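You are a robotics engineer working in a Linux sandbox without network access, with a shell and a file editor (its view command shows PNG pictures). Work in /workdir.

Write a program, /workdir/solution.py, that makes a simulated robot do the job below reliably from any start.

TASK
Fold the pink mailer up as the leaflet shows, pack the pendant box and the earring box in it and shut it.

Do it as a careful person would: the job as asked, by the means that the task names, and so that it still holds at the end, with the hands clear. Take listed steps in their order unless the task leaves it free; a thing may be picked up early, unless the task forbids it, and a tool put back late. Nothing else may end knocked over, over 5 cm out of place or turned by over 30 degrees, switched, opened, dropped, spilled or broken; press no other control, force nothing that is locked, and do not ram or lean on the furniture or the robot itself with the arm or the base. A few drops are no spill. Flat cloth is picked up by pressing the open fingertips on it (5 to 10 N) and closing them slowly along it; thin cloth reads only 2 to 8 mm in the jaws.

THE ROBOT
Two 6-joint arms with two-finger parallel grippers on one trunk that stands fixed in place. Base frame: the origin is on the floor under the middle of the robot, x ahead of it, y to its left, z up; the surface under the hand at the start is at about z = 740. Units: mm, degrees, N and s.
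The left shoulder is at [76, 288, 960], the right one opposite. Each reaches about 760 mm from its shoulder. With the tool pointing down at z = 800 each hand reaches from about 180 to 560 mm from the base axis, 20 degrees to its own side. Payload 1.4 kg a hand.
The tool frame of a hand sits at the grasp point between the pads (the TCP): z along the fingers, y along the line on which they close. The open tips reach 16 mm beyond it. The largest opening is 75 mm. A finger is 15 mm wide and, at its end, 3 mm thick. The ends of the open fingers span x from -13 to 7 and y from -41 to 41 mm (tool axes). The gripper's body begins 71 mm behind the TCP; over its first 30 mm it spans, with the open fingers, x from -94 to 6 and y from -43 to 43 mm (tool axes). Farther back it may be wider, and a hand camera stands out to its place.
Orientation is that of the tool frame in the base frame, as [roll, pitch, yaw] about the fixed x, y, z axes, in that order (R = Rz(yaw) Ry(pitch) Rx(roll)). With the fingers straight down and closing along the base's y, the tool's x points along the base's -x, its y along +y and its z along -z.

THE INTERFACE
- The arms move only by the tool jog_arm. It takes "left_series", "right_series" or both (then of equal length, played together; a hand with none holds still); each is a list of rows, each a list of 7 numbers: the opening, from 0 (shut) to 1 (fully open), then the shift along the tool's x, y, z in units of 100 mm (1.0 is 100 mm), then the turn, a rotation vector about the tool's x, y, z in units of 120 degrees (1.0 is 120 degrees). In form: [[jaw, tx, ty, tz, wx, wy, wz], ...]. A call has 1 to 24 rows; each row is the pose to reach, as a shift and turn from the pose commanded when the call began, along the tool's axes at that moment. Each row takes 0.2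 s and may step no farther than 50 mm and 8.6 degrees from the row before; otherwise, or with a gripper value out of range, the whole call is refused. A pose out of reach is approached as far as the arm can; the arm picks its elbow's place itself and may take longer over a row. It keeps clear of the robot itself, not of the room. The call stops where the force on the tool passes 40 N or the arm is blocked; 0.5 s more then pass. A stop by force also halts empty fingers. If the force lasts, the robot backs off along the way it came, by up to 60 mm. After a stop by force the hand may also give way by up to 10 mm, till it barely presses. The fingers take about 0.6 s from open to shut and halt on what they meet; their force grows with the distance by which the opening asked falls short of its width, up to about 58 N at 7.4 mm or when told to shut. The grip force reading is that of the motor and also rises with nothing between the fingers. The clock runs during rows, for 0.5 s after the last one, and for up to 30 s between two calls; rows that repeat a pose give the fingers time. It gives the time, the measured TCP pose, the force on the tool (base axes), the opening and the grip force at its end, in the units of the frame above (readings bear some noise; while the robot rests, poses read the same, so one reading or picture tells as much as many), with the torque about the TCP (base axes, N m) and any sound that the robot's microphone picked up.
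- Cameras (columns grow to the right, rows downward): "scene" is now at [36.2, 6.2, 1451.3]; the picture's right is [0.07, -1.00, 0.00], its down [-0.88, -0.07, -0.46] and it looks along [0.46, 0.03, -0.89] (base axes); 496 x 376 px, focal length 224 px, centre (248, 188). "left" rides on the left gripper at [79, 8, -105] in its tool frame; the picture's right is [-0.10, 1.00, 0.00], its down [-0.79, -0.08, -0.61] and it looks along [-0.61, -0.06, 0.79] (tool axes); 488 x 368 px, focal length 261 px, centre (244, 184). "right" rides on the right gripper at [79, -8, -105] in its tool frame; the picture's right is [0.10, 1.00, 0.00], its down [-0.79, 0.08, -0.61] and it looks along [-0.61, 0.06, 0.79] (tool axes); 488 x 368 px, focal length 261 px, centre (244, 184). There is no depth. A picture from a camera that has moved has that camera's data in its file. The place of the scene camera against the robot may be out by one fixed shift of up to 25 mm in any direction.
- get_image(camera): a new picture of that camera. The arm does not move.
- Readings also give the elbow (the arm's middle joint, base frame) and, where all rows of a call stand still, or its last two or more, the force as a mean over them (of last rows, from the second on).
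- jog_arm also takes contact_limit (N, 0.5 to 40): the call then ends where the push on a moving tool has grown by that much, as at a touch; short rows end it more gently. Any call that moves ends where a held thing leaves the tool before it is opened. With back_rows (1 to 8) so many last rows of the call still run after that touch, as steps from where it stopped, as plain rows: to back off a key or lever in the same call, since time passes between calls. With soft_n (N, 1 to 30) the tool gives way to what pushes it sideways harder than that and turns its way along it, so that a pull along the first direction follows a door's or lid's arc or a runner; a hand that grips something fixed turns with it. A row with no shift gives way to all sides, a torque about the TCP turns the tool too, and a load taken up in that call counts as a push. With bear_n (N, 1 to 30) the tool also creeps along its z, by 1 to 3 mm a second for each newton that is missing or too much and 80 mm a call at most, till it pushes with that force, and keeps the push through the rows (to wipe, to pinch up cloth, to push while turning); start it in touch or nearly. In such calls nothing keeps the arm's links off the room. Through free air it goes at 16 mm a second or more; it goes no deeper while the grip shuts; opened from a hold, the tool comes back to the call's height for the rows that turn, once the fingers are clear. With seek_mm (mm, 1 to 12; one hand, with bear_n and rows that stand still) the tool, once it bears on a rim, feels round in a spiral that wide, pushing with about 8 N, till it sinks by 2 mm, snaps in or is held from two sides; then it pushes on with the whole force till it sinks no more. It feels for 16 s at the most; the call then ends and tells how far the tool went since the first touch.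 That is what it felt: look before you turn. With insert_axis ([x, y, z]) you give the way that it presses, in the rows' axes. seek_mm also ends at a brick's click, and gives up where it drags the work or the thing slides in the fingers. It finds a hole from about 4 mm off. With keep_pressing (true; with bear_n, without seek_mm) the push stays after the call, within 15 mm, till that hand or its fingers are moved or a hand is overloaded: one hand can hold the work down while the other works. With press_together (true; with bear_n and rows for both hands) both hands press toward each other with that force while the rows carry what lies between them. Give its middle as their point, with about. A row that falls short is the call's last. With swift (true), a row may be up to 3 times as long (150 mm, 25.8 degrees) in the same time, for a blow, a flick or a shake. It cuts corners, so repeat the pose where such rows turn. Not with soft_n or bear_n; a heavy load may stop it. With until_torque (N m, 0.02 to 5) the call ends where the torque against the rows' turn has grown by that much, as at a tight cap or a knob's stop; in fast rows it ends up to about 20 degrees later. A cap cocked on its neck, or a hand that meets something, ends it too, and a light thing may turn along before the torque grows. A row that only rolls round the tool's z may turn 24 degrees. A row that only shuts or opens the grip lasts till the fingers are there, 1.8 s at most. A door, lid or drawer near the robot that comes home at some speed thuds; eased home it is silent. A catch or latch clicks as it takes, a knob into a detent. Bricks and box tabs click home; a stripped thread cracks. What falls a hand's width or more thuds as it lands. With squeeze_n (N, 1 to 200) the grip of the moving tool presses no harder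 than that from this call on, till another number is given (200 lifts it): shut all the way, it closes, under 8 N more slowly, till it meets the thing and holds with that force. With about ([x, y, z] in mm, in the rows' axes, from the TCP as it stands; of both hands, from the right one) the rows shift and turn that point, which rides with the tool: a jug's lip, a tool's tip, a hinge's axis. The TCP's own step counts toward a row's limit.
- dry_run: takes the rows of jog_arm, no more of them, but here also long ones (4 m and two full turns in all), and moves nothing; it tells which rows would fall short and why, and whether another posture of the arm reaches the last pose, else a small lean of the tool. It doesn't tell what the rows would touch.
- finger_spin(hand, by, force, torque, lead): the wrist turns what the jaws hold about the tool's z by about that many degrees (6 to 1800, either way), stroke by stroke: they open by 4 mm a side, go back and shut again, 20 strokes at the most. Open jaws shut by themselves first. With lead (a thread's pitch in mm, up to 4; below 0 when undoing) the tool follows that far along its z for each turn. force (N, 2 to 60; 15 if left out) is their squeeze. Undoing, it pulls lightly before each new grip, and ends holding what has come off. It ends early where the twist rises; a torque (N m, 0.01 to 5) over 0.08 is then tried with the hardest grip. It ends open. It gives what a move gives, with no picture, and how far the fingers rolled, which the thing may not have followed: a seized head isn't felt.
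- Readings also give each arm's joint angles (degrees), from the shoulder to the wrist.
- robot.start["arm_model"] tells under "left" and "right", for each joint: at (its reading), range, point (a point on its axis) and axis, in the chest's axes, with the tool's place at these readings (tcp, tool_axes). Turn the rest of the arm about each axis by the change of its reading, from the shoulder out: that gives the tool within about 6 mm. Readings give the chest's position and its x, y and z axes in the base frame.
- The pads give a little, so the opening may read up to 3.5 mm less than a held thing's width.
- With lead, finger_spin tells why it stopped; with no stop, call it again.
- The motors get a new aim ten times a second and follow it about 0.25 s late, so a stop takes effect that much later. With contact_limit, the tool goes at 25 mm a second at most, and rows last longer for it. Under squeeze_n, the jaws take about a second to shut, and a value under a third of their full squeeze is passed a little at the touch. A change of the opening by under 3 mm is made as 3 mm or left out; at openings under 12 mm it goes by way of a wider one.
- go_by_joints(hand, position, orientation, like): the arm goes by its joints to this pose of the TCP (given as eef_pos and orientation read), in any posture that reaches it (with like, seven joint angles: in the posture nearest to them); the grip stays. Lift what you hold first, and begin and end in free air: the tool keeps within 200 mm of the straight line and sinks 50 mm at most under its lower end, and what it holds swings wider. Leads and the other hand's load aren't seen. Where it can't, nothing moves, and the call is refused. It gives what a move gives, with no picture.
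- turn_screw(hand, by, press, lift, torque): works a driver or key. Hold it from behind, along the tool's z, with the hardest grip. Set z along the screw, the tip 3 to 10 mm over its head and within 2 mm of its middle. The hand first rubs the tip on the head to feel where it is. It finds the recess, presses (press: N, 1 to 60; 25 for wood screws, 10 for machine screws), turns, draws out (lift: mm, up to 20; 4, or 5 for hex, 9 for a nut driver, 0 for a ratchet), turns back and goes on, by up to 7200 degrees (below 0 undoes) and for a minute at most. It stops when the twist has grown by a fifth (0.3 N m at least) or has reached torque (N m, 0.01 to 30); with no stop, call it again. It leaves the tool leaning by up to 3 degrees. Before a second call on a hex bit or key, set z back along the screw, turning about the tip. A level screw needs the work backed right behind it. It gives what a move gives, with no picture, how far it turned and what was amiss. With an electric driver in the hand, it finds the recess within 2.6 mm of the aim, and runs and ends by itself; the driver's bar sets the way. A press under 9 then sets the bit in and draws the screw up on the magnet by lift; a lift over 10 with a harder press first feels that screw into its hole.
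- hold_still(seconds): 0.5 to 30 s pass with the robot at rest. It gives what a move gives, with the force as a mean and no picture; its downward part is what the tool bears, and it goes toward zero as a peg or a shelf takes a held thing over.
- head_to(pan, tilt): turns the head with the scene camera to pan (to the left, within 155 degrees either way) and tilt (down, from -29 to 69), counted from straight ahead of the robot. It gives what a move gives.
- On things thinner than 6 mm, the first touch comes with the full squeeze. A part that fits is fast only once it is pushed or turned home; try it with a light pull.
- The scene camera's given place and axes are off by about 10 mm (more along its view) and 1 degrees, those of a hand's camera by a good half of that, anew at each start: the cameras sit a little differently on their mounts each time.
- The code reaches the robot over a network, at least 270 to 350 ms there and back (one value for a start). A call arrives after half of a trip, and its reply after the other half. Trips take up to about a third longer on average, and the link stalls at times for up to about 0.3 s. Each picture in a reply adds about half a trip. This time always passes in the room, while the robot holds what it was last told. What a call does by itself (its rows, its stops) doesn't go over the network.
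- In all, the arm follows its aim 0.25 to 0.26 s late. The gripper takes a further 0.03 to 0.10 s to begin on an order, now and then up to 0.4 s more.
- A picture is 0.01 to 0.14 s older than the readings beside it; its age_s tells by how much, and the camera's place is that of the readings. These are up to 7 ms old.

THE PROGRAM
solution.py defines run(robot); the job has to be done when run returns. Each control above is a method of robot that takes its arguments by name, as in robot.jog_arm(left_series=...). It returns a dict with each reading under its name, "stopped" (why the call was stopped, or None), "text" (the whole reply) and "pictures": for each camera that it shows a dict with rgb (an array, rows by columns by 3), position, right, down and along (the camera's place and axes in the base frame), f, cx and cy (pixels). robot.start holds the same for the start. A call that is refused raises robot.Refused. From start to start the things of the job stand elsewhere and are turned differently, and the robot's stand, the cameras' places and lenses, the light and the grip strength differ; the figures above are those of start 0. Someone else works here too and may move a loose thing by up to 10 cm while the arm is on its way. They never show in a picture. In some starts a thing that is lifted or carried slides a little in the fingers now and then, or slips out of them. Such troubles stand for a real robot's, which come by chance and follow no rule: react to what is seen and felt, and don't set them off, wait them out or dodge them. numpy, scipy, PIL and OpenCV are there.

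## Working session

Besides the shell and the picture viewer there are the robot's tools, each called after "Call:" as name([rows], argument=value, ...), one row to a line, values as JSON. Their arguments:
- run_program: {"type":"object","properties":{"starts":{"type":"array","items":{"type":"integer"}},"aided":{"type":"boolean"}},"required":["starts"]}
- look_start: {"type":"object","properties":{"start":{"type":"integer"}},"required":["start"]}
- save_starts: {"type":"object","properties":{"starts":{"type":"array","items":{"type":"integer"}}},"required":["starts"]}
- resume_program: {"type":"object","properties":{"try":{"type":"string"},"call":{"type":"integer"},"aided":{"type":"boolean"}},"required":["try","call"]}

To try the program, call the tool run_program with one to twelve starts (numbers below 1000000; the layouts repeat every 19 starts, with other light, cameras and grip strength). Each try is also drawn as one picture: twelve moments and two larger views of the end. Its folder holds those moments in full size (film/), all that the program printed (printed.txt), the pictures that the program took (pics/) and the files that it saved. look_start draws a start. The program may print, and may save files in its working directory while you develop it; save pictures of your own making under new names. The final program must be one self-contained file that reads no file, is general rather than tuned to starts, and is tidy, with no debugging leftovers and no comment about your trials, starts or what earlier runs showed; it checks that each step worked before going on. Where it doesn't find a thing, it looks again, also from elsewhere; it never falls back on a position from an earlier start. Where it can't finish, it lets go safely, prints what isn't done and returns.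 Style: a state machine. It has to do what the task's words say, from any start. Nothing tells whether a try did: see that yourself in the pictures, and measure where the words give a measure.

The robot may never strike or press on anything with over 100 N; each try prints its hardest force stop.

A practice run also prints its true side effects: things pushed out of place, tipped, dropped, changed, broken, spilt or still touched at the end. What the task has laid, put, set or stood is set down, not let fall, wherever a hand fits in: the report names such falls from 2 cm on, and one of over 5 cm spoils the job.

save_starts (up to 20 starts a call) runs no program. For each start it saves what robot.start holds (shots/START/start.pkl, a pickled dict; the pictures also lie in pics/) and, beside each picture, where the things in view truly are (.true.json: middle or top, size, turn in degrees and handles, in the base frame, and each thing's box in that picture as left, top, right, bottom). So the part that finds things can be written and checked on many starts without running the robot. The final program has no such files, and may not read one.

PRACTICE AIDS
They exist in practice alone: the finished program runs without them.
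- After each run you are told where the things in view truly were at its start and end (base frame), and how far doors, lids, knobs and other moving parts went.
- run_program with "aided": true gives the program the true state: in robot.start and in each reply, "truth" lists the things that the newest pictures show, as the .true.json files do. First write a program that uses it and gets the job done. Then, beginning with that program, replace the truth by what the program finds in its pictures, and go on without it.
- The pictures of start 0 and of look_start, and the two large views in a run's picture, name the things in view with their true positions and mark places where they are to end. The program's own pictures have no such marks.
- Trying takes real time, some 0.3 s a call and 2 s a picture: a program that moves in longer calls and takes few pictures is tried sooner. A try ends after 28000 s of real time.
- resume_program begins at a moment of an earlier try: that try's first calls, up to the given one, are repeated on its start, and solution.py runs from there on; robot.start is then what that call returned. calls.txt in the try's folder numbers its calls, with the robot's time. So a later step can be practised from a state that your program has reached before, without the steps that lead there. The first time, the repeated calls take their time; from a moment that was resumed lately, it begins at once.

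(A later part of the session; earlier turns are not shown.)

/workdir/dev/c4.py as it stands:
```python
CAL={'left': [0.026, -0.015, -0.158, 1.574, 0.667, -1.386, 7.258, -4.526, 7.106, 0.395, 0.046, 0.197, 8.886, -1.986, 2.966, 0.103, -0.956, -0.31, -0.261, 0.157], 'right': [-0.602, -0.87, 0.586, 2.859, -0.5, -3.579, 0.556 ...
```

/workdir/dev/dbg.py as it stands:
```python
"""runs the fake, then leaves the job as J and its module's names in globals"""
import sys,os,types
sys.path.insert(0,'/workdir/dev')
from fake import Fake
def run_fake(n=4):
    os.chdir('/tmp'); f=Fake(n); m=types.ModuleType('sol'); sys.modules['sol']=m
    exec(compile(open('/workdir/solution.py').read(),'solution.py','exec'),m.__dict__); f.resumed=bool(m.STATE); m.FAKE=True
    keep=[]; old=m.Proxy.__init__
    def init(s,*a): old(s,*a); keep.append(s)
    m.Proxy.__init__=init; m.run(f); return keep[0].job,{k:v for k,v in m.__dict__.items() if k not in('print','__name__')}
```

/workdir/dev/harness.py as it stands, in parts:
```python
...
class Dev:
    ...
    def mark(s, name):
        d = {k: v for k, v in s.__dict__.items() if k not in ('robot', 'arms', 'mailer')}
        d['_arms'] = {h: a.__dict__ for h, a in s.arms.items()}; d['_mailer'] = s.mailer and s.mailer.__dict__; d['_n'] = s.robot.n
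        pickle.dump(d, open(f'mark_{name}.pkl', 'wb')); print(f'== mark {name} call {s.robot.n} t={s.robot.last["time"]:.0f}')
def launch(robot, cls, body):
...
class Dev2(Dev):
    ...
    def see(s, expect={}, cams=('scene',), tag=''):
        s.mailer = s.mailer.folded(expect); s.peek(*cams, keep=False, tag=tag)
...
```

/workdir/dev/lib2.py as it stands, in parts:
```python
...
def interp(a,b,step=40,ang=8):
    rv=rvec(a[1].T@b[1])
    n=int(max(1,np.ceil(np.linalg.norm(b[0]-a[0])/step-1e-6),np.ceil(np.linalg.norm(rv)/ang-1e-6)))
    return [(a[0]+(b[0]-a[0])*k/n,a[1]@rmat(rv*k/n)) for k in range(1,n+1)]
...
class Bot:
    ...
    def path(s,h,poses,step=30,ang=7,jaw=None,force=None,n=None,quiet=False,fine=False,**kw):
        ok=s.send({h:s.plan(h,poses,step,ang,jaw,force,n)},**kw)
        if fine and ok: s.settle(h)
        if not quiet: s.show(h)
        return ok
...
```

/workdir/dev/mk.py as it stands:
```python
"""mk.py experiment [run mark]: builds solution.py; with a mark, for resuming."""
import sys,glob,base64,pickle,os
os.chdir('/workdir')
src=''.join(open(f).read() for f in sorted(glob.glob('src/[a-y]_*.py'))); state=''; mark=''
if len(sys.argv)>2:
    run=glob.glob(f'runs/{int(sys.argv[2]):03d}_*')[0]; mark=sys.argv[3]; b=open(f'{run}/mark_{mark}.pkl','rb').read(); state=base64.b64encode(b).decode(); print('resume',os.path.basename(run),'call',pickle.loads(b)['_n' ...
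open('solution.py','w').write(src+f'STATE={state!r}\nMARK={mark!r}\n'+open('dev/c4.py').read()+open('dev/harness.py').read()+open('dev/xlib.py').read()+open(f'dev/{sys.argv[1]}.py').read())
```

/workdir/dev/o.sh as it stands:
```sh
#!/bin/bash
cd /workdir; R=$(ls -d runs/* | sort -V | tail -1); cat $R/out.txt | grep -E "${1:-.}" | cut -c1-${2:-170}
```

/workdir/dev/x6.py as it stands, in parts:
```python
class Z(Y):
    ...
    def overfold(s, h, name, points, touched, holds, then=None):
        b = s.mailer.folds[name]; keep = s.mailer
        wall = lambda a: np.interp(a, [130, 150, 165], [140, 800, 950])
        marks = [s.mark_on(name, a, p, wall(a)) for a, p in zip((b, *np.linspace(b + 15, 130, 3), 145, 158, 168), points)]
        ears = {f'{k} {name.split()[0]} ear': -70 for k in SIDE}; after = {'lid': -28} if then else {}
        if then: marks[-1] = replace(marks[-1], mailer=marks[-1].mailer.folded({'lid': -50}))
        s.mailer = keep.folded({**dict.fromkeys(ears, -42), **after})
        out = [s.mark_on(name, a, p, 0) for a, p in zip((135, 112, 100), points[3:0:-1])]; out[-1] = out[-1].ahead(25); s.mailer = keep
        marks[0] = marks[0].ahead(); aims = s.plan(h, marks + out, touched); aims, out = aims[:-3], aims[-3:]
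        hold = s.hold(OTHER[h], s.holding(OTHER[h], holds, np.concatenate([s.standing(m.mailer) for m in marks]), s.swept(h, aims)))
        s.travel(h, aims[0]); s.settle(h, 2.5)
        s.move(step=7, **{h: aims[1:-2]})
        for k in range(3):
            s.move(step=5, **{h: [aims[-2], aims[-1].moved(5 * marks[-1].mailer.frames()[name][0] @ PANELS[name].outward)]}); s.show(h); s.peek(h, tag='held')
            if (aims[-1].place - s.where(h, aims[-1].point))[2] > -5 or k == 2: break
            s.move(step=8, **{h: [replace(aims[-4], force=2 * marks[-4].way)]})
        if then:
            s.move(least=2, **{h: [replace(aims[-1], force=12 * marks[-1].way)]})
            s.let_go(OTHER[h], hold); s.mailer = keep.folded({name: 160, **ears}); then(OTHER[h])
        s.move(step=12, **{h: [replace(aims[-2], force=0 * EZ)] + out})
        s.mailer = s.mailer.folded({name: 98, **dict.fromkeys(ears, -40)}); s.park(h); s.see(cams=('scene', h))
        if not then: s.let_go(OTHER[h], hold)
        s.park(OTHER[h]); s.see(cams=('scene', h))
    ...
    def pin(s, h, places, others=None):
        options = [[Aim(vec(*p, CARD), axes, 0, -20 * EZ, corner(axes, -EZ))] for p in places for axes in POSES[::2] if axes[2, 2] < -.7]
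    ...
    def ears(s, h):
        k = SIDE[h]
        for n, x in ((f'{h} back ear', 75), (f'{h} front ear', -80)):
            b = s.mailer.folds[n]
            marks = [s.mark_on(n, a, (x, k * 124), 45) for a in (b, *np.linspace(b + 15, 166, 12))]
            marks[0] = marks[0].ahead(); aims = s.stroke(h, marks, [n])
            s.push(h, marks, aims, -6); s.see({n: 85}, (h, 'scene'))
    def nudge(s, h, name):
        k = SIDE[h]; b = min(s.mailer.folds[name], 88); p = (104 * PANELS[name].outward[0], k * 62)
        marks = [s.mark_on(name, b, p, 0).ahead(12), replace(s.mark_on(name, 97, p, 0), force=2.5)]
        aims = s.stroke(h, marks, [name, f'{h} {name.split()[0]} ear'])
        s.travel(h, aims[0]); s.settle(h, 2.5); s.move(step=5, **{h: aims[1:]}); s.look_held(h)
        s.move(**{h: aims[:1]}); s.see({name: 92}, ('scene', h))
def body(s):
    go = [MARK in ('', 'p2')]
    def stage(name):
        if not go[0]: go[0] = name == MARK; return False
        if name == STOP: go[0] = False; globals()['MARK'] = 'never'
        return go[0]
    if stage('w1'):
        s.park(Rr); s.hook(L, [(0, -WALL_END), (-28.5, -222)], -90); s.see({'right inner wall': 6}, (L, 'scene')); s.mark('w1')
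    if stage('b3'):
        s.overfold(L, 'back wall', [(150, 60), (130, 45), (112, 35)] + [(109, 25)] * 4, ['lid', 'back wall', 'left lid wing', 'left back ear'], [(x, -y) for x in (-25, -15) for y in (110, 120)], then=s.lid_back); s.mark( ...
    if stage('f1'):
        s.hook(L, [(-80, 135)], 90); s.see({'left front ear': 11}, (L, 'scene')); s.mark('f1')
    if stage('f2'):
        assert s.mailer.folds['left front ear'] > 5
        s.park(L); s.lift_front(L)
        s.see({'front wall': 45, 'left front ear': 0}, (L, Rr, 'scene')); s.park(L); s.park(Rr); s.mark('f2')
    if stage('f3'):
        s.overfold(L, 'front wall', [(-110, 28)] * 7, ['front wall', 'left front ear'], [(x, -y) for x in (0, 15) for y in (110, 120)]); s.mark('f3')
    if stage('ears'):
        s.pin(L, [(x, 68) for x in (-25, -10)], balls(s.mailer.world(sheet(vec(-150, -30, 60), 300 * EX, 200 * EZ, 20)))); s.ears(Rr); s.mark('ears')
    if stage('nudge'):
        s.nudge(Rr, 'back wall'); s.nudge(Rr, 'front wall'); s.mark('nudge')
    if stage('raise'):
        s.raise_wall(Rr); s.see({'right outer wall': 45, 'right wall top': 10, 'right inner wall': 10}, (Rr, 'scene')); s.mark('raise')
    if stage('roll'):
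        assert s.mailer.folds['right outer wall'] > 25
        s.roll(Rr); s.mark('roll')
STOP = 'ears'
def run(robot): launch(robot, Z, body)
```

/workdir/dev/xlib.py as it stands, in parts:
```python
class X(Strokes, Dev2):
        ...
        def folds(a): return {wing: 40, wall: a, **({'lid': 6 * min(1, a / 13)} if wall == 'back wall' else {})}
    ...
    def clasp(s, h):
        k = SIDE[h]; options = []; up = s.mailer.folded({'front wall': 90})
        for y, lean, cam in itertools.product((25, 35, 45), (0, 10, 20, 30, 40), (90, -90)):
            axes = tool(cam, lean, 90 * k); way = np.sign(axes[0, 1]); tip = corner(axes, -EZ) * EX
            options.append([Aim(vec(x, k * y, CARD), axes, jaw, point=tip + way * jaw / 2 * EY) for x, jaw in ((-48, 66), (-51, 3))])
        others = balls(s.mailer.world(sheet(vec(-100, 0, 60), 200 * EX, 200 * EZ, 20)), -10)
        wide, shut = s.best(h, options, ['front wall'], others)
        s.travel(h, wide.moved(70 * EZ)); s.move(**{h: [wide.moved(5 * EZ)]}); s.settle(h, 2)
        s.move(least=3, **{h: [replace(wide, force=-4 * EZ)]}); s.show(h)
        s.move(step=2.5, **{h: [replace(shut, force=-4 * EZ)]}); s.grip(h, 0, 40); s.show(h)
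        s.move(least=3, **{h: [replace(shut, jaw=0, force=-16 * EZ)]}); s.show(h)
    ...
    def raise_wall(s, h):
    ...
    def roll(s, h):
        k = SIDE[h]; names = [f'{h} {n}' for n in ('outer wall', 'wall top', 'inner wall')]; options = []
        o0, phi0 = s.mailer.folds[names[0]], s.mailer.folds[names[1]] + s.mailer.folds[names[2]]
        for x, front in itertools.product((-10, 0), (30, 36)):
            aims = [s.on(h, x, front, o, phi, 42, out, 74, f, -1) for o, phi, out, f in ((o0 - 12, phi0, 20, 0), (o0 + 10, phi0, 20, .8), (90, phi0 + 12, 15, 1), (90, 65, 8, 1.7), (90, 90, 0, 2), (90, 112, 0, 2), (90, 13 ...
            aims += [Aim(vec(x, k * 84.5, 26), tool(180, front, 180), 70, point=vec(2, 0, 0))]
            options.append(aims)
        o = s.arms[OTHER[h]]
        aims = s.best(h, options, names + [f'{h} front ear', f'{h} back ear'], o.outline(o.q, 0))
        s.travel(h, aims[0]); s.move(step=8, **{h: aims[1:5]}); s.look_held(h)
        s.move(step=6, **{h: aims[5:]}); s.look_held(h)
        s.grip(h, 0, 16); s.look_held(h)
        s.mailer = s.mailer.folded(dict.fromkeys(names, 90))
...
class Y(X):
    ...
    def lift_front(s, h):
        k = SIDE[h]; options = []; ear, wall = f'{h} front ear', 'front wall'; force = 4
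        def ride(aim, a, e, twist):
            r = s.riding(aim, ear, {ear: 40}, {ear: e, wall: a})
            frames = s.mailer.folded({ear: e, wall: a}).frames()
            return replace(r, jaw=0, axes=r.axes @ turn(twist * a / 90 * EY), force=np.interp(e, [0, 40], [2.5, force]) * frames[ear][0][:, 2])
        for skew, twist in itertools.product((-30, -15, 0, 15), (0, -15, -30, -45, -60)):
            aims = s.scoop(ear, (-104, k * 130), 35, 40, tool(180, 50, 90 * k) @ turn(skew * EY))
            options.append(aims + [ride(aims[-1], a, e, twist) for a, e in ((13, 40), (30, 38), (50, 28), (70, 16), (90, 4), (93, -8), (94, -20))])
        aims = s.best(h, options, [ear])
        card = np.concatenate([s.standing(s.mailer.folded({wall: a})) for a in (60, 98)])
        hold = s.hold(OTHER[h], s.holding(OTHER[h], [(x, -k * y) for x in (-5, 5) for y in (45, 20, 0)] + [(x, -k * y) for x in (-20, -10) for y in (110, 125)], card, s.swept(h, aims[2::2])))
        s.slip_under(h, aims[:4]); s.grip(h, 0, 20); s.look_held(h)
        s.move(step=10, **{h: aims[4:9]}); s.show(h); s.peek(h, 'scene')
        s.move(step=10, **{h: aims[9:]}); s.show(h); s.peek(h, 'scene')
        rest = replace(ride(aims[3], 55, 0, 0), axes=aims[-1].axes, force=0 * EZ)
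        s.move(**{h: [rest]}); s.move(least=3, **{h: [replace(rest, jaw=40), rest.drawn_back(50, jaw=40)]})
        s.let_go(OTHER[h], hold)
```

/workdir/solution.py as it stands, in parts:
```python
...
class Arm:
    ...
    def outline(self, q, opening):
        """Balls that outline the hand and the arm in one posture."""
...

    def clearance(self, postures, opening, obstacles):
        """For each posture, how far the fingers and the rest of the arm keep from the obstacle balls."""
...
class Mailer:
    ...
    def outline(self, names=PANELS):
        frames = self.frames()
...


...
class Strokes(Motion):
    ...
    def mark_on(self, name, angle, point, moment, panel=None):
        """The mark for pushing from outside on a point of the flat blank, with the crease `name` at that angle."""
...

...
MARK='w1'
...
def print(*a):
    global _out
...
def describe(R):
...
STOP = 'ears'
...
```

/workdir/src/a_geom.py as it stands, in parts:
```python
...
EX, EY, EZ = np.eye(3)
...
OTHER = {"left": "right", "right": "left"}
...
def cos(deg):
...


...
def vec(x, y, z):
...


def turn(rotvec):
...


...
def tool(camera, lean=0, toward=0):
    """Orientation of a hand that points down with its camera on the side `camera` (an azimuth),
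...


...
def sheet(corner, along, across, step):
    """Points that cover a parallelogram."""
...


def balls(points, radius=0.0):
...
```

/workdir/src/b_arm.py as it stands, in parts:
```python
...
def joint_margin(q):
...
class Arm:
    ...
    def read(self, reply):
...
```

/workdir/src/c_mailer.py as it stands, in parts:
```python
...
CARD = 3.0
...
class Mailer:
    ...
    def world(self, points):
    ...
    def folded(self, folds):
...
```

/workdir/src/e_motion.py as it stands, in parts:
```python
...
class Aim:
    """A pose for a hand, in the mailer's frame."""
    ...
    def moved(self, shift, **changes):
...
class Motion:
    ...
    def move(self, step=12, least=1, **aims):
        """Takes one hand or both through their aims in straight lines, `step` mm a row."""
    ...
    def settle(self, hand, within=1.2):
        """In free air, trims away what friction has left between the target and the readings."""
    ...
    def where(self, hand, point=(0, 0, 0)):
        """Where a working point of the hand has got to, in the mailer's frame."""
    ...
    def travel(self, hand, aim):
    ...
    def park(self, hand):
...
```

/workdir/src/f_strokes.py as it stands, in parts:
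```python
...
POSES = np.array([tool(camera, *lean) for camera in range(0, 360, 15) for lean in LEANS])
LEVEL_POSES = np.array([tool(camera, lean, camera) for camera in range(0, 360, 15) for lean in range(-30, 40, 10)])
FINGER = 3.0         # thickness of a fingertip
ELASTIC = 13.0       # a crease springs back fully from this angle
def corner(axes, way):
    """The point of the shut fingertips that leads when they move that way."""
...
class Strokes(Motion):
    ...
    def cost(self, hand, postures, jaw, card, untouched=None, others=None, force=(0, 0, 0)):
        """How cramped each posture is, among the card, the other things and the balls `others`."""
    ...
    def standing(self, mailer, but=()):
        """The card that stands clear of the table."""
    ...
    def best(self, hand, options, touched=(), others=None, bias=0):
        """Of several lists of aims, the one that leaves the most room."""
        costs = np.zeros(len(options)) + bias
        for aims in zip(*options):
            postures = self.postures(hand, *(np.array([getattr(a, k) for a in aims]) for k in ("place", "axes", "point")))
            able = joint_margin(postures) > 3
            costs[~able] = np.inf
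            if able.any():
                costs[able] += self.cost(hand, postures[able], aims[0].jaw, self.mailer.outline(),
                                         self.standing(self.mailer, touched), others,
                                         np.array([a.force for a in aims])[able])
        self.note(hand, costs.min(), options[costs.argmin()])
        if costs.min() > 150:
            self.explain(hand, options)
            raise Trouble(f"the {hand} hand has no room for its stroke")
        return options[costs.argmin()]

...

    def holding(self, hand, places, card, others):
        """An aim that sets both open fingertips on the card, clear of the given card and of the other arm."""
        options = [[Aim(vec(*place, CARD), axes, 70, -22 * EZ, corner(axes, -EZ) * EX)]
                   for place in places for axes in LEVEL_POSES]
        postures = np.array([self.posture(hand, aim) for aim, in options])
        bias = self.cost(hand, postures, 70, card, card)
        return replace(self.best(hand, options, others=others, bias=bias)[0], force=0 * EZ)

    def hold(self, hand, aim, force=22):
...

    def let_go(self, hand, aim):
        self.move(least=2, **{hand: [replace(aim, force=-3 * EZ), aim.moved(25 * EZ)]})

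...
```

```bash
cd /workdir; python3 - <<'E'
t=open('src/f_strokes.py').read()
a=t.index("    def holding("); b=t.index("    def let_go(")
t=t[:a]+'''    def hold(self, hand, places, card, others, force=20):
        """Pins the mailer to the table with shut fingers, clear of the given card and of the balls `others`."""
        poses = POSES[::3][POSES[::3, 2, 2] < -cos(47)]
        options = [[Aim(vec(*place, CARD), axes, 0, -force * EZ, corner(axes, -EZ))] for place in places for axes in poses]
        postures = np.concatenate([self.postures(hand, vec(*place, CARD), poses, corner(poses, -EZ)) for place in places])
        able = joint_margin(postures) > 8
        bias = np.tile(8 * (1 + poses[:, 2, 2]), len(places)) + np.where(able, 0, np.inf)
        bias[able] += self.cost(hand, postures[able], 0, card, card)
        aim = replace(self.best(hand, options, others=others, bias=bias)[0], force=0 * EZ)
        self.travel(hand, aim.moved(25 * EZ))
        self.move(**{hand: [aim.moved(3 * EZ)]})
        self.settle(hand, 2)
        self.move(least=2, **{hand: [replace(aim, force=-f * EZ) for f in (3, force / 2, force)]})
        return aim

'''+t[b:]
t=t.replace("            able = joint_margin(postures) > 3\n            costs[~able]","            able = (joint_margin(postures) > 3) & np.isfinite(costs)\n            costs[~able]")
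t=t.replace("LEVEL_POSES = np.array([tool(camera, lean, camera) for camera in range(0, 360, 15) for lean in range(-30, 40, 10)])\n","")
open('src/f_strokes.py','w').write(t)
import re
for f in ('dev/xlib.py','dev/x6.py'):
    t=open(f).read()
    t=re.sub(r"s\.hold\(OTHER\[h\], s\.holding\((OTHER\[h\], .*)\)\)\n", r"s.hold(\1)\n", t)
    t=t.replace("[(x, -k * y) for x in (-5, 5) for y in (45, 20, 0)] + [(x, -k * y) for x in (-20, -10) for y in (110, 125)]","[(-20, -k * y) for y in (30, 55)]")
    t=t.replace("[(x, -y) for x in (-25, -15) for y in (110, 120)]","[(x, -143) for x in (-20, 10)]").replace("[(x, -y) for x in (0, 15) for y in (110, 120)]","[(x, -143) for x in (0, 25)]")
    t=t.replace("s.pin(L, [(x, 68) for x in (-25, -10)], balls(s.mailer.world(sheet(vec(-150, -30, 60), 300 * EX, 200 * EZ, 20))))","s.hold(L, [(x, 68) for x in (-25, -10)], s.standing(s.mailer), balls(s.mailer.world(sheet(vec(-150, -10, 60), 300 * EX, 200 * EZ, 20))))")
    open(f,'w').write(t)
E
python3 dev/mk.py x6 46 w1; time python3 dev/fake.py; cat /tmp/out.txt | cut -c1-250 | grep  "^plan r" 
```

```text
resume 046_start4 call 87
fake end 61 calls 177 s
plan r cost 2.6 c180 l36 t280 | jm 49@0 table 35@0 body 91@0 card 25@0 arm -5@0 [ 10. -143. 3.]
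plan r cost 2.1 c165 l55 t260 c165 l64 t260 | jm 34@4 table 32@1 body 30@1 card 20@1 arm 71@3 back [0 11 11 5 4 2 2]
plan r cost 10.1 c270 l36 t280 | jm 33@0 table 37@0 body 81@0 card 13@0 arm 87@0 [-20. -55. 3.]
plan r cost 1.2 c150 l24 t260 | jm 42@0 table 43@0 body 99@0 card 26@0 arm 228@0 [ 25. -143. 3.]
real	0m19.901s
user	0m16.154s
sys	0m3.908s
```

```bash
cd /workdir; sed -i "s/        s.overfold(L, 'back wall'/        s.park(L); s.overfold(L, 'back wall'/" dev/x6.py; python3 dev/mk.py x6 46 w1; python3 dev/fake.py
```

```text
resume 046_start4 call 87
fake end 61 calls 175 s
```

Call:
resume_program(try="046_start4", call=87, aided=true)

```text
start 4: the program ran to its end; ended at 323 s after 43 calls; force stops 0; side effects: none; picture: runs/049_start4/film.png
truly, at the start (base frame, mm): pink mailer middle [424.0, -25.0, 741.0], turned -105.0 degrees; pendant box middle [517.0, -282.0, 757.0], turned -56.0 degrees; pink mailer inside top [428.0, -26.0, 743.0], turned -105.0 degrees; earring box middle [430.0, -341.0, 757.0], turned -56.0 degrees; pink mailer left inner wall middle [472.0, 158.0, 741.0], turned to 0.0 degrees (shut 90.0, open 0.0); pink mailer left front ear middle [370.0, 101.0, 741.0], turned to -0.0 degrees (shut 90.0, open 0.0); pink mailer left wall top middle [463.0, 125.0, 741.0], turned to 0.0 degrees (shut 90.0, open 0.0); pink mailer left outer wall middle [454.0, 91.0, 741.0], turned to -0.0 degrees (shut 90.0, open 0.0); order board middle [476.0, -310.0, 744.0], turned -56.0 degrees; pink mailer right inner wall middle [376.0, -208.0, 741.0], turned to 0.0 degrees (shut 90.0, open 0.0); pink mailer right wall top middle [384.0, -175.0, 741.0], turned to 0.0 degrees (shut 90.0, open 0.0); pink mailer front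 wall middle [341.0, -3.0, 741.0], turned to 0.0 degrees (shut 90.0, open 0.0)
truly, at the end (base frame, mm): pink mailer middle [367.0, 166.0, 741.0], turned -129.0 degrees; pendant box middle [517.0, -282.0, 757.0], turned -56.0 degrees; pink mailer inside top [370.0, 164.0, 743.0], turned -129.0 degrees; earring box middle [430.0, -341.0, 757.0], turned -56.0 degrees; pink mailer left front ear middle [371.0, 304.0, 742.0], turned to 0.5 degrees (shut 90.0, open 0.0); pink mailer front wall middle [301.0, 220.0, 741.0], turned to -0.0 degrees (shut 90.0, open 0.0); pink mailer left outer wall middle [443.0, 259.0, 742.0], turned to 0.1 degrees (shut 90.0, open 0.0); pink mailer left wall top middle [465.0, 286.0, 742.0], turned to -0.1 degrees (shut 90.0, open 0.0); pink mailer left inner wall middle [487.0, 313.0, 742.0], turned to -0.1 degrees (shut 90.0, open 0.0); pink mailer left lid wing middle [459.0, 219.0, 856.0], turned to 20.1 degrees (shut 90.0, open 0.0); pink mailer lid middle [402.0, 138.0, 857.0], turned to 0.6 degrees (shut 90.0, open 0.0); pink mailer back wall middle [407.0, 134.0, 773.0], turned to 94.0 degrees (shut 90.0, open 0.0); pink mailer right front ear middle [233.0, 135.0, 742.0], turned to 0.8 degrees (shut 90.0, open 0.0); pink mailer tuck flap middle [397.0, 142.0, 937.0], turned to 0.2 degrees (shut 90.0, open 0.0); pink mailer right outer wall middle [291.0, 73.0, 742.0], turned to 0.0 degrees (shut 90.0, open 0.0); pink mailer right lid wing middle [348.0, 55.0, 858.0], turned to -26.2 degrees (shut 90.0, open 0.0)
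truly, parts that move: pink mailer left inner wall turns from 90 (shut) to 0 (open) degrees: 0 at the start, -0.2 to 0 on the way, -0.1 at the end; pink mailer left front ear turns from 90 (shut) to 0 (open) degrees: -0 at the start, -0 to 0.5 on the way, 0.5 at the end; pink mailer left wall top turns from 90 (shut) to 0 (open) degrees: 0 at the start, -0.1 to 0.1 on the way, -0.1 at the end; pink mailer left outer wall turns from 90 (shut) to 0 (open) degrees: -0 at the start, -0 to 0.8 on the way, 0.1 at the end; pink mailer right inner wall turns from 90 (shut) to 0 (open) degrees: 0 at the start, -0.2 to 26.3 on the way, 7.7 at the end; pink mailer right wall top turns from 90 (shut) to 0 (open) degrees: 0 at the start, -0.8 to 4.3 on the way, 0.1 at the end; pink mailer front wall turns from 90 (shut) to 0 (open) degrees: 0 at the start, 0 to 5.2 on the way, -0 at the end; pink mailer right outer wall turns from 90 (shut) to 0 (open) degrees: 0 at the start, -0.2 to 0.9 on the way, 0 at the end
FAILED Traceback (most recent call last):
  File "solution.py", line 893, in launch
    try: body(job)
         ~~~~^^^^^
  File "solution.py", line 1133, in body
    assert s.mailer.folds['left front ear'] > 5
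           ^^^^^^^^^^^^^^^^^^^^^^^^^^^^^^^^^^^^
AssertionError
```

```bash
cd /workdir; dev/o.sh "^[^p]" 200
```

```text
95 l at [4.3 31.3 27.9] err [12.8 11.3 5.3] load [-5.3 -2.7 -22.4] op 0.0 ft [7. 4. 21.]
#96 held true 408.9 240.7 -1.1 bw=155 lbe=-48 lw=20 rbe=-48 riw=8
98 l at [7. 29.1 25.5] err [15.5 9. 2.9] load [-5.2 -2.2 -21.6] op 0.0 ft [3. 1. 19.]
#99 held true 408.8 240.7 -1.0 bw=158 lbe=-58 lw=20 rbe=-58 riw=8
101 l at [6.6 28.8 23.1] err [15. 8.8 0.5] load [-5. -1.9 -20.2] op 0.0 ft [6. 2. 19.]
#102 held true 408.7 240.5 -1.1 bw=161 lbe=-69 lw=20 rbe=-69 riw=8
106 r at [-15.5 -72.2 101.5] err [24.4 0.8 16.1] load [0.4 0.8 -0.2] op 0.0 ft [-0. -0. -1.]
#107 held true 399.3 252.3 -6.5 bw=162 lbe=-75 lw=20 rbe=-75 rw=-35 riw=8
#115 true 393.3 242.0 -5.4 bw=100 lbe=-43 lw=20 rbe=-40 rw=-26 riw=8
#118 true 393.3 242.0 -5.4 bw=100 lbe=-43 lw=20 rbe=-40 rw=-26 riw=8
== mark b3 call 118 t=298
122 l at [-77.1 91.7 4.1] err [0.8 -5. 1.1] load [-0.1 -2.5 -3.1] op 74.1 ft [3. 2. 1.]
124 l at [-77.5 92.2 2.6] err [0.2 1.8 -1.1] load [ 0. 2.1 -20.9] op 70.4 ft [2. 0. 18.]
125 l at [-49.3 53.3 12.6] err [28.7 -35.2 -9.6] load [ 0.9 7.1 -13.3] op 53.4 ft [1. -2. 23.]
#126 held true 368.8 163.6 -39.0 fw=5 bw=96 lbe=-43 lw=20 rbe=-43 rw=-26 riw=8 tilt 5 z 746.0
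#130 true 367.1 166.3 -39.2 bw=94 lbe=-43 lw=20 rbe=-40 rw=-26 riw=8
== mark f1 call 130 t=322
Traceback (most recent call last): File "solution.py", line 893, in launch try: body(job) ~~~~^^^^^ File "solution.py", line 1133, in body assert s.mailer.folds['left front ear'] > 5 ^^^^^^^^^^^^^^^^^
```

```bash
cd /workdir; python3 - <<'E'
t=open('dev/x6.py').read()
a=t.index("    if stage('b3'):"); b=t.index("    if stage('f1'):")
b3=t[a:b].replace(", then=s.lid_back",""); t=t[:a]+t[b:]
t=t.replace("    if stage('ears'):", b3+"    if stage('ears'):").replace("STOP = 'ears'","STOP = ''")
t=t.replace("        if then: marks[-1] = replace(marks[-1], mailer=marks[-1].mailer.folded({'lid': -50}))","        marks[-1] = replace(marks[-1], mailer=marks[-1].mailer.folded({'lid': -25 if 'back' in name else 0}))")
t=t.replace("def body(s):","    def raise_wall(s, h): X.raise_wall(s, h)\ndef body(s):")
open('dev/x6.py','w').write(t)
t=open('dev/xlib.py').read()
t=t.replace("itertools.product((-10, 0), (30, 36)):","itertools.product((-10, 0, 8), (30, 36, 42)):").replace("k * 84.5, 26)","k * 84.5, 32)")
open('dev/xlib.py','w').write(t)
E
python3 dev/mk.py x6 46 f2; python3 dev/fake.py;  cat /tmp/out.txt | cut -c1-250 | grep  "^plan" | tail -7
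```

```text
resume 046_start4 call 134
fake end 60 calls 198 s
plan l cost 23.5 c210 l46 t120 | jm 42@0 table 32@0 body 86@0 card -0@0 arm 490@0 [-10. 68. 3.]
plan r cost 38.6 c180 l55 t260 c150 l46 t260 c150 l46 t240 | jm 23@10 table 14@11 body 63@11 card 2@12 arm 100@11 back [11 7 3 0 0 0 0 0 0 0 0 0 0]
plan r cost 51.2 c300 l46 t260 c285 l46 t260 c270 l46 t260 c285 l46 t280 | jm 53@12 table 23@10 body 27@0 card 5@12 arm 106@12 back [7 3 0 0 0 0 0 0 1 8 11 13 11]
plan r cost 17.5 c150 l64 t260 | jm 27@1 table 22@0 body 77@0 card 8@1 arm 116@0 back [4 6]
plan r cost 0.0 c240 l55 t240 | jm 57@0 table 27@0 body 36@0 card 44@1 arm 119@0 back [0 0]
plan r cost 0.1 c180 l52 t270 c175 l51 t255 c167 l50 t217 c171 l45 t209 | jm 41@0 table 24@0 body 60@8 card 24@8 arm 84@8 [-10. -226.2 2.4]
plan r cost 11.8 c173 l41 t205 c175 l39 t200 c180 l36 t180 | jm 30@4 table 62@7 body 63@3 card 9@6 arm 89@5 [-10. -172.4 73.2]
```

```bash
cd /workdir; python3 - <<'E'
t=open('dev/x6.py').read()
a=t.index("    if stage('ears'):"); b=t.index("        s.raise_wall(Rr)")
t=t[:a]+'''    if stage('ears'):
        s.held = s.hold(L, [(x, y) for x in (-10, 10) for y in (143, 180)], s.standing(s.mailer), balls(s.mailer.world(sheet(vec(-150, 50, 60), 300 * EX, 200 * EZ, 20)))).__dict__; s.ears(Rr); s.mark('ears')
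    if stage('nudge'):
        s.nudge(Rr, 'back wall'); s.nudge(Rr, 'front wall'); s.mark('nudge')
    if stage('raise'):
        s.park(Rr); s.let_go(L, Aim(**s.held)); s.hold(L, [(x, y) for x in (-25, -10, 5) for y in (55, 68)], s.standing(s.mailer), balls(s.mailer.world(sheet(vec(-150, -40, 60), 300 * EX, 200 * EZ, 20))))
'''+t[b:]
open('dev/x6.py','w').write(t)
E
python3 dev/mk.py x6 46 f2; python3 dev/fake.py;  cat /tmp/out.txt | cut -c1-250 | grep  "^plan" | tail -8
```

```text
resume 046_start4 call 134
fake end 67 calls 216 s
plan l cost 0.2 c195 l12 t80 | jm 42@0 table 53@0 body 119@0 card 28@0 arm 547@0 [-10. 180. 3.]
plan r cost 38.6 c180 l55 t260 c150 l46 t260 c150 l46 t240 | jm 23@10 table 14@11 body 63@11 card 2@12 arm 148@12 back [11 7 3 0 0 0 0 0 0 0 0 0 0]
plan r cost 51.2 c300 l46 t260 c285 l46 t260 c270 l46 t260 c285 l46 t280 | jm 53@12 table 23@10 body 27@0 card 5@12 arm 126@11 back [7 3 0 0 0 0 0 0 1 8 11 13 11]
plan r cost 17.5 c150 l64 t260 | jm 27@1 table 22@0 body 77@0 card 8@1 arm 152@1 back [4 6]
plan r cost 0.0 c240 l55 t240 | jm 57@0 table 27@0 body 36@0 card 44@1 arm 133@0 back [0 0]
plan l cost 9.4 c285 l36 t80 | jm 40@0 table 15@0 body 116@0 card 10@0 arm 535@0 [-25. 68. 3.]
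plan r cost 0.1 c180 l52 t270 c175 l51 t255 c167 l50 t217 c171 l45 t209 | jm 41@0 table 24@0 body 60@8 card 24@8 arm 79@8 [-10. -226.2 2.4]
plan r cost 11.9 c173 l41 t205 c175 l39 t200 c180 l36 t180 | jm 30@4 table 62@7 body 63@3 card 9@6 arm 61@4 [-10. -172.4 73.2]
```

```bash
cd /workdir; cat > /tmp/q.py <<'E'
import sys; sys.path.insert(0,'/workdir/dev')
from dbg import *
import os; os.system('cd /workdir; python3 dev/mk.py x6 47 b3; sed -i "s/^STOP = .*/STOP = \'ears\'/" solution.py')
J,g=run_fake(); globals().update(g)
s=J; h='right'; arm=s.arms[h]; s.mailer=s.mailer.folded({'front wall':96,'back wall':93})
for n,x,pre in (('right back ear',75,{}),('right front ear',-80,{'right back ear':88})):
  s.mailer=s.mailer.folded(pre)
  for ang in (-30,40,100,140,166):
    mark=s.mark_on(n,ang,(x,-124),45); poses=POSES
    points = corner(poses, mark.way); able = joint_margin(s.postures(h, mark.place, poses, points)) > 4
    axes, points, back = poses[able], points[able], np.full(able.sum(), 40.0); pushed = mark.mailer.outline([n])
    for _ in range(7):
        Q = s.postures(h, mark.place - back[:, None] * mark.way, axes, points); back = np.clip(back - arm.clearance(Q, 0, pushed)[0], 0, 40)
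    Q = s.postures(h, mark.place - back[:, None] * mark.way, axes, points)
    c = s.cost(h, Q, 0, mark.mailer.outline(), s.standing(mark.mailer, [n]), None, mark.force*mark.way)+(back/8)**2
    print(n,ang,' | '.join(f'{describe(axes[k])} {c[k]:.0f} jm{joint_margin(Q[k]):.0f} b{back[k]:.0f} f{arm.clearance(Q[k][None],0,s.standing(mark.mailer,[n]))[0][0]:.0f} h{arm.clearance(Q[k][None],0,mark.mailer.outline())[1][0]:.0f}' for k in np.argsort(c)[[0,5,20,60]]))
E
python3 /tmp/q.py
```

```text
resume 047_start4 call 178
right back ear -30 c210 l64 t280 0 jm16 b5 f29 h35 | c165 l46 t260 1 jm41 b10 f29 h29 | c225 l55 t260 6 jm48 b15 f34 h14 | c135 l36 t220 20 jm30 b28 f9 h4
right back ear 40 c135 l46 t220 0 jm26 b2 f29 h25 | c150 l46 t240 0 jm40 b0 f30 h21 | c135 l55 t220 1 jm27 b2 f29 h16 | c120 l36 t220 4 jm11 b2 f28 h17
right back ear 100 c135 l55 t220 0 jm24 b0 f25 h21 | c270 l36 t240 2 jm61 b6 f24 h17 | c150 l64 t240 4 jm32 b0 f20 h11 | c135 l36 t220 7 jm22 b0 f21 h4
right back ear 140 c270 l24 t220 3 jm18 b8 f24 h13 | c270 l36 t240 5 jm49 b3 f26 h7 | c315 l36 t260 8 jm43 b0 f11 h4 | c165 l36 t200 18 jm45 b3 f1 h1
right back ear 166 c180 l46 t180 4 jm19 b2 f10 h11 | c270 l55 t240 10 jm62 b0 f8 h6 | c165 l46 t200 14 jm52 b1 f3 h3 | c315 l36 t260 29 jm43 b1 f2 h-7
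right front ear -30 c300 l12 t240 0 jm49 b0 f34 h57 | c270 l12 t180 0 jm25 b0 f20 h56 | c240 l24 t220 0 jm61 b1 f18 h48 | c270 l12 t280 0 jm35 b5 f18 h55
right front ear 40 c330 l46 t280 0 jm27 b0 f23 h35 | c330 l24 t260 0 jm28 b0 f17 h46 | c135 l55 t220 0 jm22 b0 f25 h32 | c165 l36 t200 0 jm49 b0 f20 h34
right front ear 100 c285 l46 t260 2 jm66 b3 f8 h28 | c135 l36 t200 3 jm19 b2 f7 h20 | c285 l24 t260 6 jm46 b16 f9 h20 | c330 l36 t280 9 jm26 b4 f3 h14
right front ear 140 c270 l46 t260 3 jm67 b10 f8 h23 | c150 l64 t240 7 jm29 b0 f4 h13 | c255 l24 t220 12 jm31 b20 f3 h21 | c150 l46 t240 17 jm32 b0 f0 h4
right front ear 166 c285 l46 t280 7 jm53 b9 f4 h19 | c270 l24 t260 11 jm27 b14 f1 h33 | c270 l24 t280 16 jm7 b8 f3 h27 | c195 l36 t240 20 jm55 b15 f3 h-0
```

```bash
cd /workdir; python3 - <<'E'
t=open('dev/x6.py').read()
t=t.replace("marks = [s.mark_on(n, a, (x, k * 124), 45) for a in (b, *np.linspace(b + 15, 166, 12))]","marks = [s.mark_on(n, a, (np.interp(a, [50, 110], [x, np.sign(x) * 94]), k * 124), 45) for a in (b, *np.linspace(b + 15, 166, 12))]")
t=t.replace("(f'{h} front ear', -80)","(f'{h} front ear', -92)")
open('dev/x6.py','w').write(t)
E
python3 dev/mk.py x6 46 f2; python3 dev/fake.py;  cat /tmp/out.txt | cut -c1-250 | grep  "^plan" | tail -7 | head -2
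```

```text
resume 046_start4 call 134
fake end 67 calls 214 s
plan r cost 35.0 c180 l55 t260 c150 l46 t260 c150 l46 t240 | jm 23@11 table 28@3 body 63@9 card 1@12 arm 142@12 back [11 7 3 0 0 0 0 0 0 0 0 0 0]
plan r cost 39.2 c270 l36 t240 c285 l36 t240 | jm 54@12 table 67@6 body 37@0 card 13@11 arm 64@9 back [1 0 0 0 0 0 1 4 9 9 10 9 11]
```

Call:
resume_program(try="046_start4", call=134, aided=true)

```text
start 4: the program ran to its end; ended at 593 s after 118 calls; force stops 0; side effects: mailer is still touched; picture: runs/050_start4/film.png
truly, at the start (base frame, mm): pink mailer middle [424.0, -25.0, 741.0], turned -105.0 degrees; pendant box middle [517.0, -282.0, 757.0], turned -56.0 degrees; pink mailer inside top [428.0, -26.0, 743.0], turned -105.0 degrees; earring box middle [430.0, -341.0, 757.0], turned -56.0 degrees; pink mailer left inner wall middle [472.0, 158.0, 741.0], turned to 0.0 degrees (shut 90.0, open 0.0); pink mailer left front ear middle [370.0, 101.0, 741.0], turned to -0.0 degrees (shut 90.0, open 0.0); pink mailer left wall top middle [463.0, 125.0, 741.0], turned to 0.0 degrees (shut 90.0, open 0.0); pink mailer left outer wall middle [454.0, 91.0, 741.0], turned to -0.0 degrees (shut 90.0, open 0.0); order board middle [476.0, -310.0, 744.0], turned -56.0 degrees; pink mailer right inner wall middle [376.0, -208.0, 741.0], turned to 0.0 degrees (shut 90.0, open 0.0); pink mailer right wall top middle [384.0, -175.0, 741.0], turned to 0.0 degrees (shut 90.0, open 0.0); pink mailer front wall middle [341.0, -3.0, 741.0], turned to 0.0 degrees (shut 90.0, open 0.0)
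truly, at the end (base frame, mm): pink mailer middle [386.0, 238.0, 741.0], turned -100.0 degrees; pendant box middle [517.0, -282.0, 757.0], turned -56.0 degrees; pink mailer inside top [390.0, 238.0, 743.0], turned -100.0 degrees; earring box middle [430.0, -341.0, 757.0], turned -56.0 degrees; pink mailer right front ear middle [311.0, 141.0, 771.0], turned to 2.3 degrees (shut 90.0, open 0.0); pink mailer right back ear middle [401.0, 146.0, 772.0], turned to 81.6 degrees (shut 90.0, open 0.0); pink mailer right outer wall middle [365.0, 120.0, 742.0], turned to -0.0 degrees (shut 90.0, open 0.0); pink mailer left front ear middle [341.0, 356.0, 770.0], turned to -18.9 degrees (shut 90.0, open 0.0); pink mailer left outer wall middle [408.0, 356.0, 742.0], turned to 0.6 degrees (shut 90.0, open 0.0); pink mailer front wall middle [329.0, 249.0, 772.0], turned to 82.9 degrees (shut 90.0, open 0.0); pink mailer right wall top middle [359.0, 86.0, 742.0], turned to 14.0 degrees (shut 90.0, open 0.0); pink mailer left wall top middle [414.0, 391.0, 742.0], turned to -0.5 degrees (shut 90.0, open 0.0); pink mailer left back ear middle [471.0, 330.0, 771.0], turned to -30.9 degrees (shut 90.0, open 0.0); pink mailer right inner wall middle [353.0, 55.0, 755.0], turned to 8.2 degrees (shut 90.0, open 0.0); pink mailer back wall middle [440.0, 228.0, 773.0], turned to 88.0 degrees (shut 90.0, open 0.0); pink mailer right lid wing middle [426.0, 129.0, 857.0], turned to 0.8 degrees (shut 90.0, open 0.0)
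truly, parts that move: pink mailer left inner wall turns from 90 (shut) to 0 (open) degrees: 0 at the start, 0 to 0.8 on the way, 0.5 at the end; pink mailer left front ear turns from 90 (shut) to 0 (open) degrees: -0 at the start, -35.5 to -0 on the way, -18.9 at the end; pink mailer left wall top turns from 90 (shut) to 0 (open) degrees: 0 at the start, -0.7 to 0.1 on the way, -0.5 at the end; pink mailer left outer wall turns from 90 (shut) to 0 (open) degrees: -0 at the start, -0.4 to 0.9 on the way, 0.6 at the end; pink mailer right inner wall turns from 90 (shut) to 0 (open) degrees: 0 at the start, 0 to 23.1 on the way, 8.2 at the end; pink mailer right wall top turns from 90 (shut) to 0 (open) degrees: 0 at the start, 0 to 14 on the way, 14 at the end; pink mailer front wall turns from 90 (shut) to 0 (open) degrees: 0 at the start, 0 to 151.9 on the way, 82.9 at the end; pink mailer left lid wing turns from 90 (shut) to 0 (open) degrees: 20.3 at the start, 14.8 to 20.3 on the way, 15.3 at the end
```

```bash
cd /workdir; dev/o.sh "^[^p]" 200 | sed -E 's/ lfe=-[0-9]+ lbe=-[0-9]+ lw=[0-9]+//; s/ load \[[^]]*\]//'
```

```text
142 l at [0.1 26.1 27. ] err [-7.2 -1.3 8.7] op 0.0 ft [-9. -1. 28.]
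#143 held true 415.7 238.9 -1.7 fw=151 bw=81 rfe=-28 rbe=-18 riw=8
145 l at [-0.2 24. 26.3] err [-7.5 -3.3 7.9] op 0.0 ft [-7. -1. 29.]
#146 held true 416.2 238.8 -1.9 fw=152 bw=81 rfe=-33 rbe=-18 riw=8
148 l at [-1.9 24.5 25.3] err [-9.2 -2.9 6.9] op 0.0 ft [-8. -1. 28.]
#149 held true 416.2 238.8 -1.9 fw=152 bw=81 rfe=-36 rbe=-18 riw=8
#153 true 416.4 238.8 -2.0 fw=89 bw=81 rfe=-19 rbe=-18 riw=8
#157 true 416.0 239.0 -2.0 fw=89 bw=80 rfe=-19 rbe=-18 riw=8
== mark f3 call 157 t=353
167 l at [5.3 23.9 30.6] err [7.2 5.5 9.9] op 0.0 ft [6. 0. 22.]
#168 held true 416.2 238.8 -1.9 fw=74 bw=154 L=-3 rfe=-19 rbe=-46 riw=8
170 l at [6.8 22.5 28.6] err [8.7 4.2 7.9] op 0.0 ft [6. -0. 21.]
#171 held true 416.0 238.9 -1.9 fw=73 bw=155 L=-5 rfe=-19 rbe=-51 riw=8
173 l at [6.6 21.5 26.4] err [8.4 3.2 5.8] op 0.0 ft [8. -1. 20.]
#174 held true 416.1 238.9 -1.9 fw=73 bw=158 L=-9 rfe=-19 rbe=-59 riw=8
#178 true 415.8 238.8 -1.8 fw=73 bw=94 rfe=-19 rbe=-31 riw=8
#182 true 415.8 238.9 -1.9 fw=73 bw=94 rfe=-19 rbe=-31 riw=8
== mark b3 call 182 t=420
191 r at [41.3 -50.7 36.4] err [4.9 -3.5 0.6] op 0.0 ft [-2. -4. 0.]
#193 held true 415.8 238.9 -1.9 fw=74 bw=78 rfe=-19 rbe=152 riw=8
#196 true 415.9 238.9 -1.8 fw=73 bw=78 rfe=-19 rbe=82 riw=8
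200 r at [-62.7 -50.5 36.1] err [-11.2 -1.1 -4. ] op 0.0 ft [2. -0. 0.]
#202 held true 416.4 238.9 -1.7 fw=101 bw=80 rfe=3 rbe=82 riw=8
#205 true 417.5 238.8 -1.3 fw=110 bw=80 rfe=4 rbe=82 riw=8
== mark ears call 205 t=477
209 r at [55.4 -60.6 48.2] err [-3.8 0.9 -1.9] op 0.0 ft [-9. -6. 3.]
#210 held true 410.0 238.1 -3.5 fw=110 bw=93 rfe=3 rbe=82 riw=8
#213 true 409.9 238.1 -3.5 fw=110 bw=92 rfe=3 rbe=82 riw=8
217 r at [-37.8 -69.2 49.4] err [17. -5.8 2. ] op 0.0 ft [-2. -4. 2.]
#218 held true 386.3 238.2 -10.3 fw=83 bw=88 rfe=2 rbe=82 riw=8
#221 true 386.2 238.2 -10.3 fw=83 bw=92 rfe=2 rbe=82 riw=8
== mark nudge call 221 t=512
table at [-0. -0. -0.5]
237 r at [ -8.8 -218.2 13.2] err [-0.5 0.6 -0. ] op 24.8 ft [0. -1. -0.]
238 r at [ -7.9 -186.3 46.2] err [0.4 -0.5 -3.5] op 25.2 ft [-1. -1. -2.]
#239 held true 386.3 238.3 -10.3 fw=83 bw=88 rfe=2 rbe=82 row=3 rwt=13 riw=23
240 r at [-11.2 -37.2 100.4] err [-3. 1.4 -3.8] op 24.8 ft [-1. -5. 0.]
#241 held true 386.3 238.3 -10.3 fw=83 bw=88 rfe=2 rbe=82 riw=8
#244 true 386.3 238.3 -10.3 fw=83 bw=88 rfe=2 rbe=82 row=45 rwt=10 riw=8
== mark raise call 244 t=566
247 r at [-12. -84.8 61.4] err [-4.2 -7.5 -11.6] op 72.8 ft [-2. -8. -1.]
#248 held true 386.3 238.2 -10.3 fw=83 bw=88 rfe=2 rbe=82 rwt=14 riw=8
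249 r at [-7. -83.6 33.5] err [1.3 1. 0.5] op 70.0 ft [-2. -4. -0.]
#250 held true 386.3 238.2 -10.3 fw=83 bw=88 rfe=2 rbe=82 rwt=14 riw=8
251 r at [-7. -84.2 30.6] err [1.3 0.5 -2.4] op 0.0 ft [-1. -1. -0.]
#252 held true 386.2 238.2 -10.3 fw=83 bw=88 rfe=2 rbe=82 rwt=14 riw=8
== mark roll call 252 t=592
```

```bash
cd /workdir; python3 - <<'E'
t=open('dev/x6.py').read()
a=t.index("def body(s)")
t=t[:a].replace("    def raise_wall(s, h): X.raise_wall(s, h)\n","")
t=t.replace("np.interp(a, [50, 110], [x, np.sign(x) * 94])","x").replace("(f'{h} front ear', -92)","(f'{h} front ear', -82)").replace("np.linspace(b + 15, 166, 12)","np.linspace(b + 15, 166, 11)")
t=t.replace("replace(s.mark_on(name, 97, p, 0), force=2.5)","replace(s.mark_on(name, 94, p, 0), force=1.5)").replace("{'lid': -25 if 'back' in name else 0}","{}")
open('dev/xlib.py','a').write(t)
t=open('dev/xlib.py').read()
t=t.replace("axes = tool(cam, lean, 90 * k); way","axes = turn(-3 * EY) @ tool(cam, lean, 90 * k); way")
open('dev/xlib.py','w').write(t)
open('dev/x7.py','w').write('''def body(s):
    go = [MARK in ('', FIRST)]
    def stage(name):
        if not go[0]: go[0] = name == MARK; return False
        if name == STOP: go[0] = False; globals()['MARK'] = 'never'
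        return go[0]
    if stage('b3'):
        s.overfold(L, 'back wall', [(150, 60), (130, 45), (112, 35)] + [(109, 25)] * 4, ['lid', 'back wall', 'left lid wing', 'left back ear'], [(x, -143) for x in (-10, 10)]); s.mark('b3')
    if stage('clasp'):
        s.clasp(L); s.see({'front wall': 89}, (L, 'scene')); s.mark('clasp')
    if stage('ears'):
        s.ears(Rr); s.mark('ears')
    if stage('nudge'):
        assert min(s.mailer.folds[f'right {k} ear'] for k in ('front', 'back')) > 75
        s.nudge(Rr, 'back wall'); s.mark('nudge')
    if stage('raise'):
        s.raise_wall(Rr); s.see({}, (Rr, 'scene')); s.mark('raise')
    if stage('roll'):
        assert s.mailer.folds['right outer wall'] > 25
        s.roll(Rr); s.mark('roll')
FIRST, STOP = 'f2', 'roll'
def run(robot): launch(robot, Z, body)
''')
E
python3 dev/mk.py x7 38 f2; python3 dev/fake.py;  cat /tmp/out.txt | cut -c1-250 | grep  "^plan"
```

```text
resume 038_start4 call 131
fake end 43 calls 144 s
plan l cost 14.3 c195 l46 t100 c150 l24 t60 c135 l24 t40 c150 l24 t80 | jm 16@2 table 60@6 body 95@0 card -35@7 arm 465@0 back [7 0 0 0 0 0 0 0 0 0]
plan r cost 2.2 c150 l36 t260 | jm 37@0 table 30@0 body 110@0 card 32@0 arm 222@0 [-10. -143. 3.]
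plan l cost 35.2 c89 l40 t94 | jm 8@0 table 25@0 body 60@0 card 15@0 arm 523@0 [-48. 45. 3.]
plan r cost 65.8 c180 l55 t260 c150 l46 t260 c150 l46 t240 c150 l64 t240 | jm 20@6 table 7@9 body 80@0 card -1@11 arm 74@9 back [11 7 3 0 0 0 0 0 0 0 0 8]
plan r cost 25.1 c285 l46 t260 c285 l46 t260 c285 l46 t280 | jm 55@11 table 30@11 body 68@0 card 12@11 arm 61@11 back [0 0 0 0 0 0 2 4 5 6 13 5]
plan r cost 5.4 c165 l64 t280 | jm 16@0 table 16@0 body 45@0 card 14@0 arm 95@1 back [0 0]
plan r cost 3.6 c180 l52 t270 c175 l51 t255 c167 l50 t217 c171 l45 t209 | jm 43@0 table 24@0 body 61@8 card 24@8 arm 43@8 [-10. -226.2 2.4]
```

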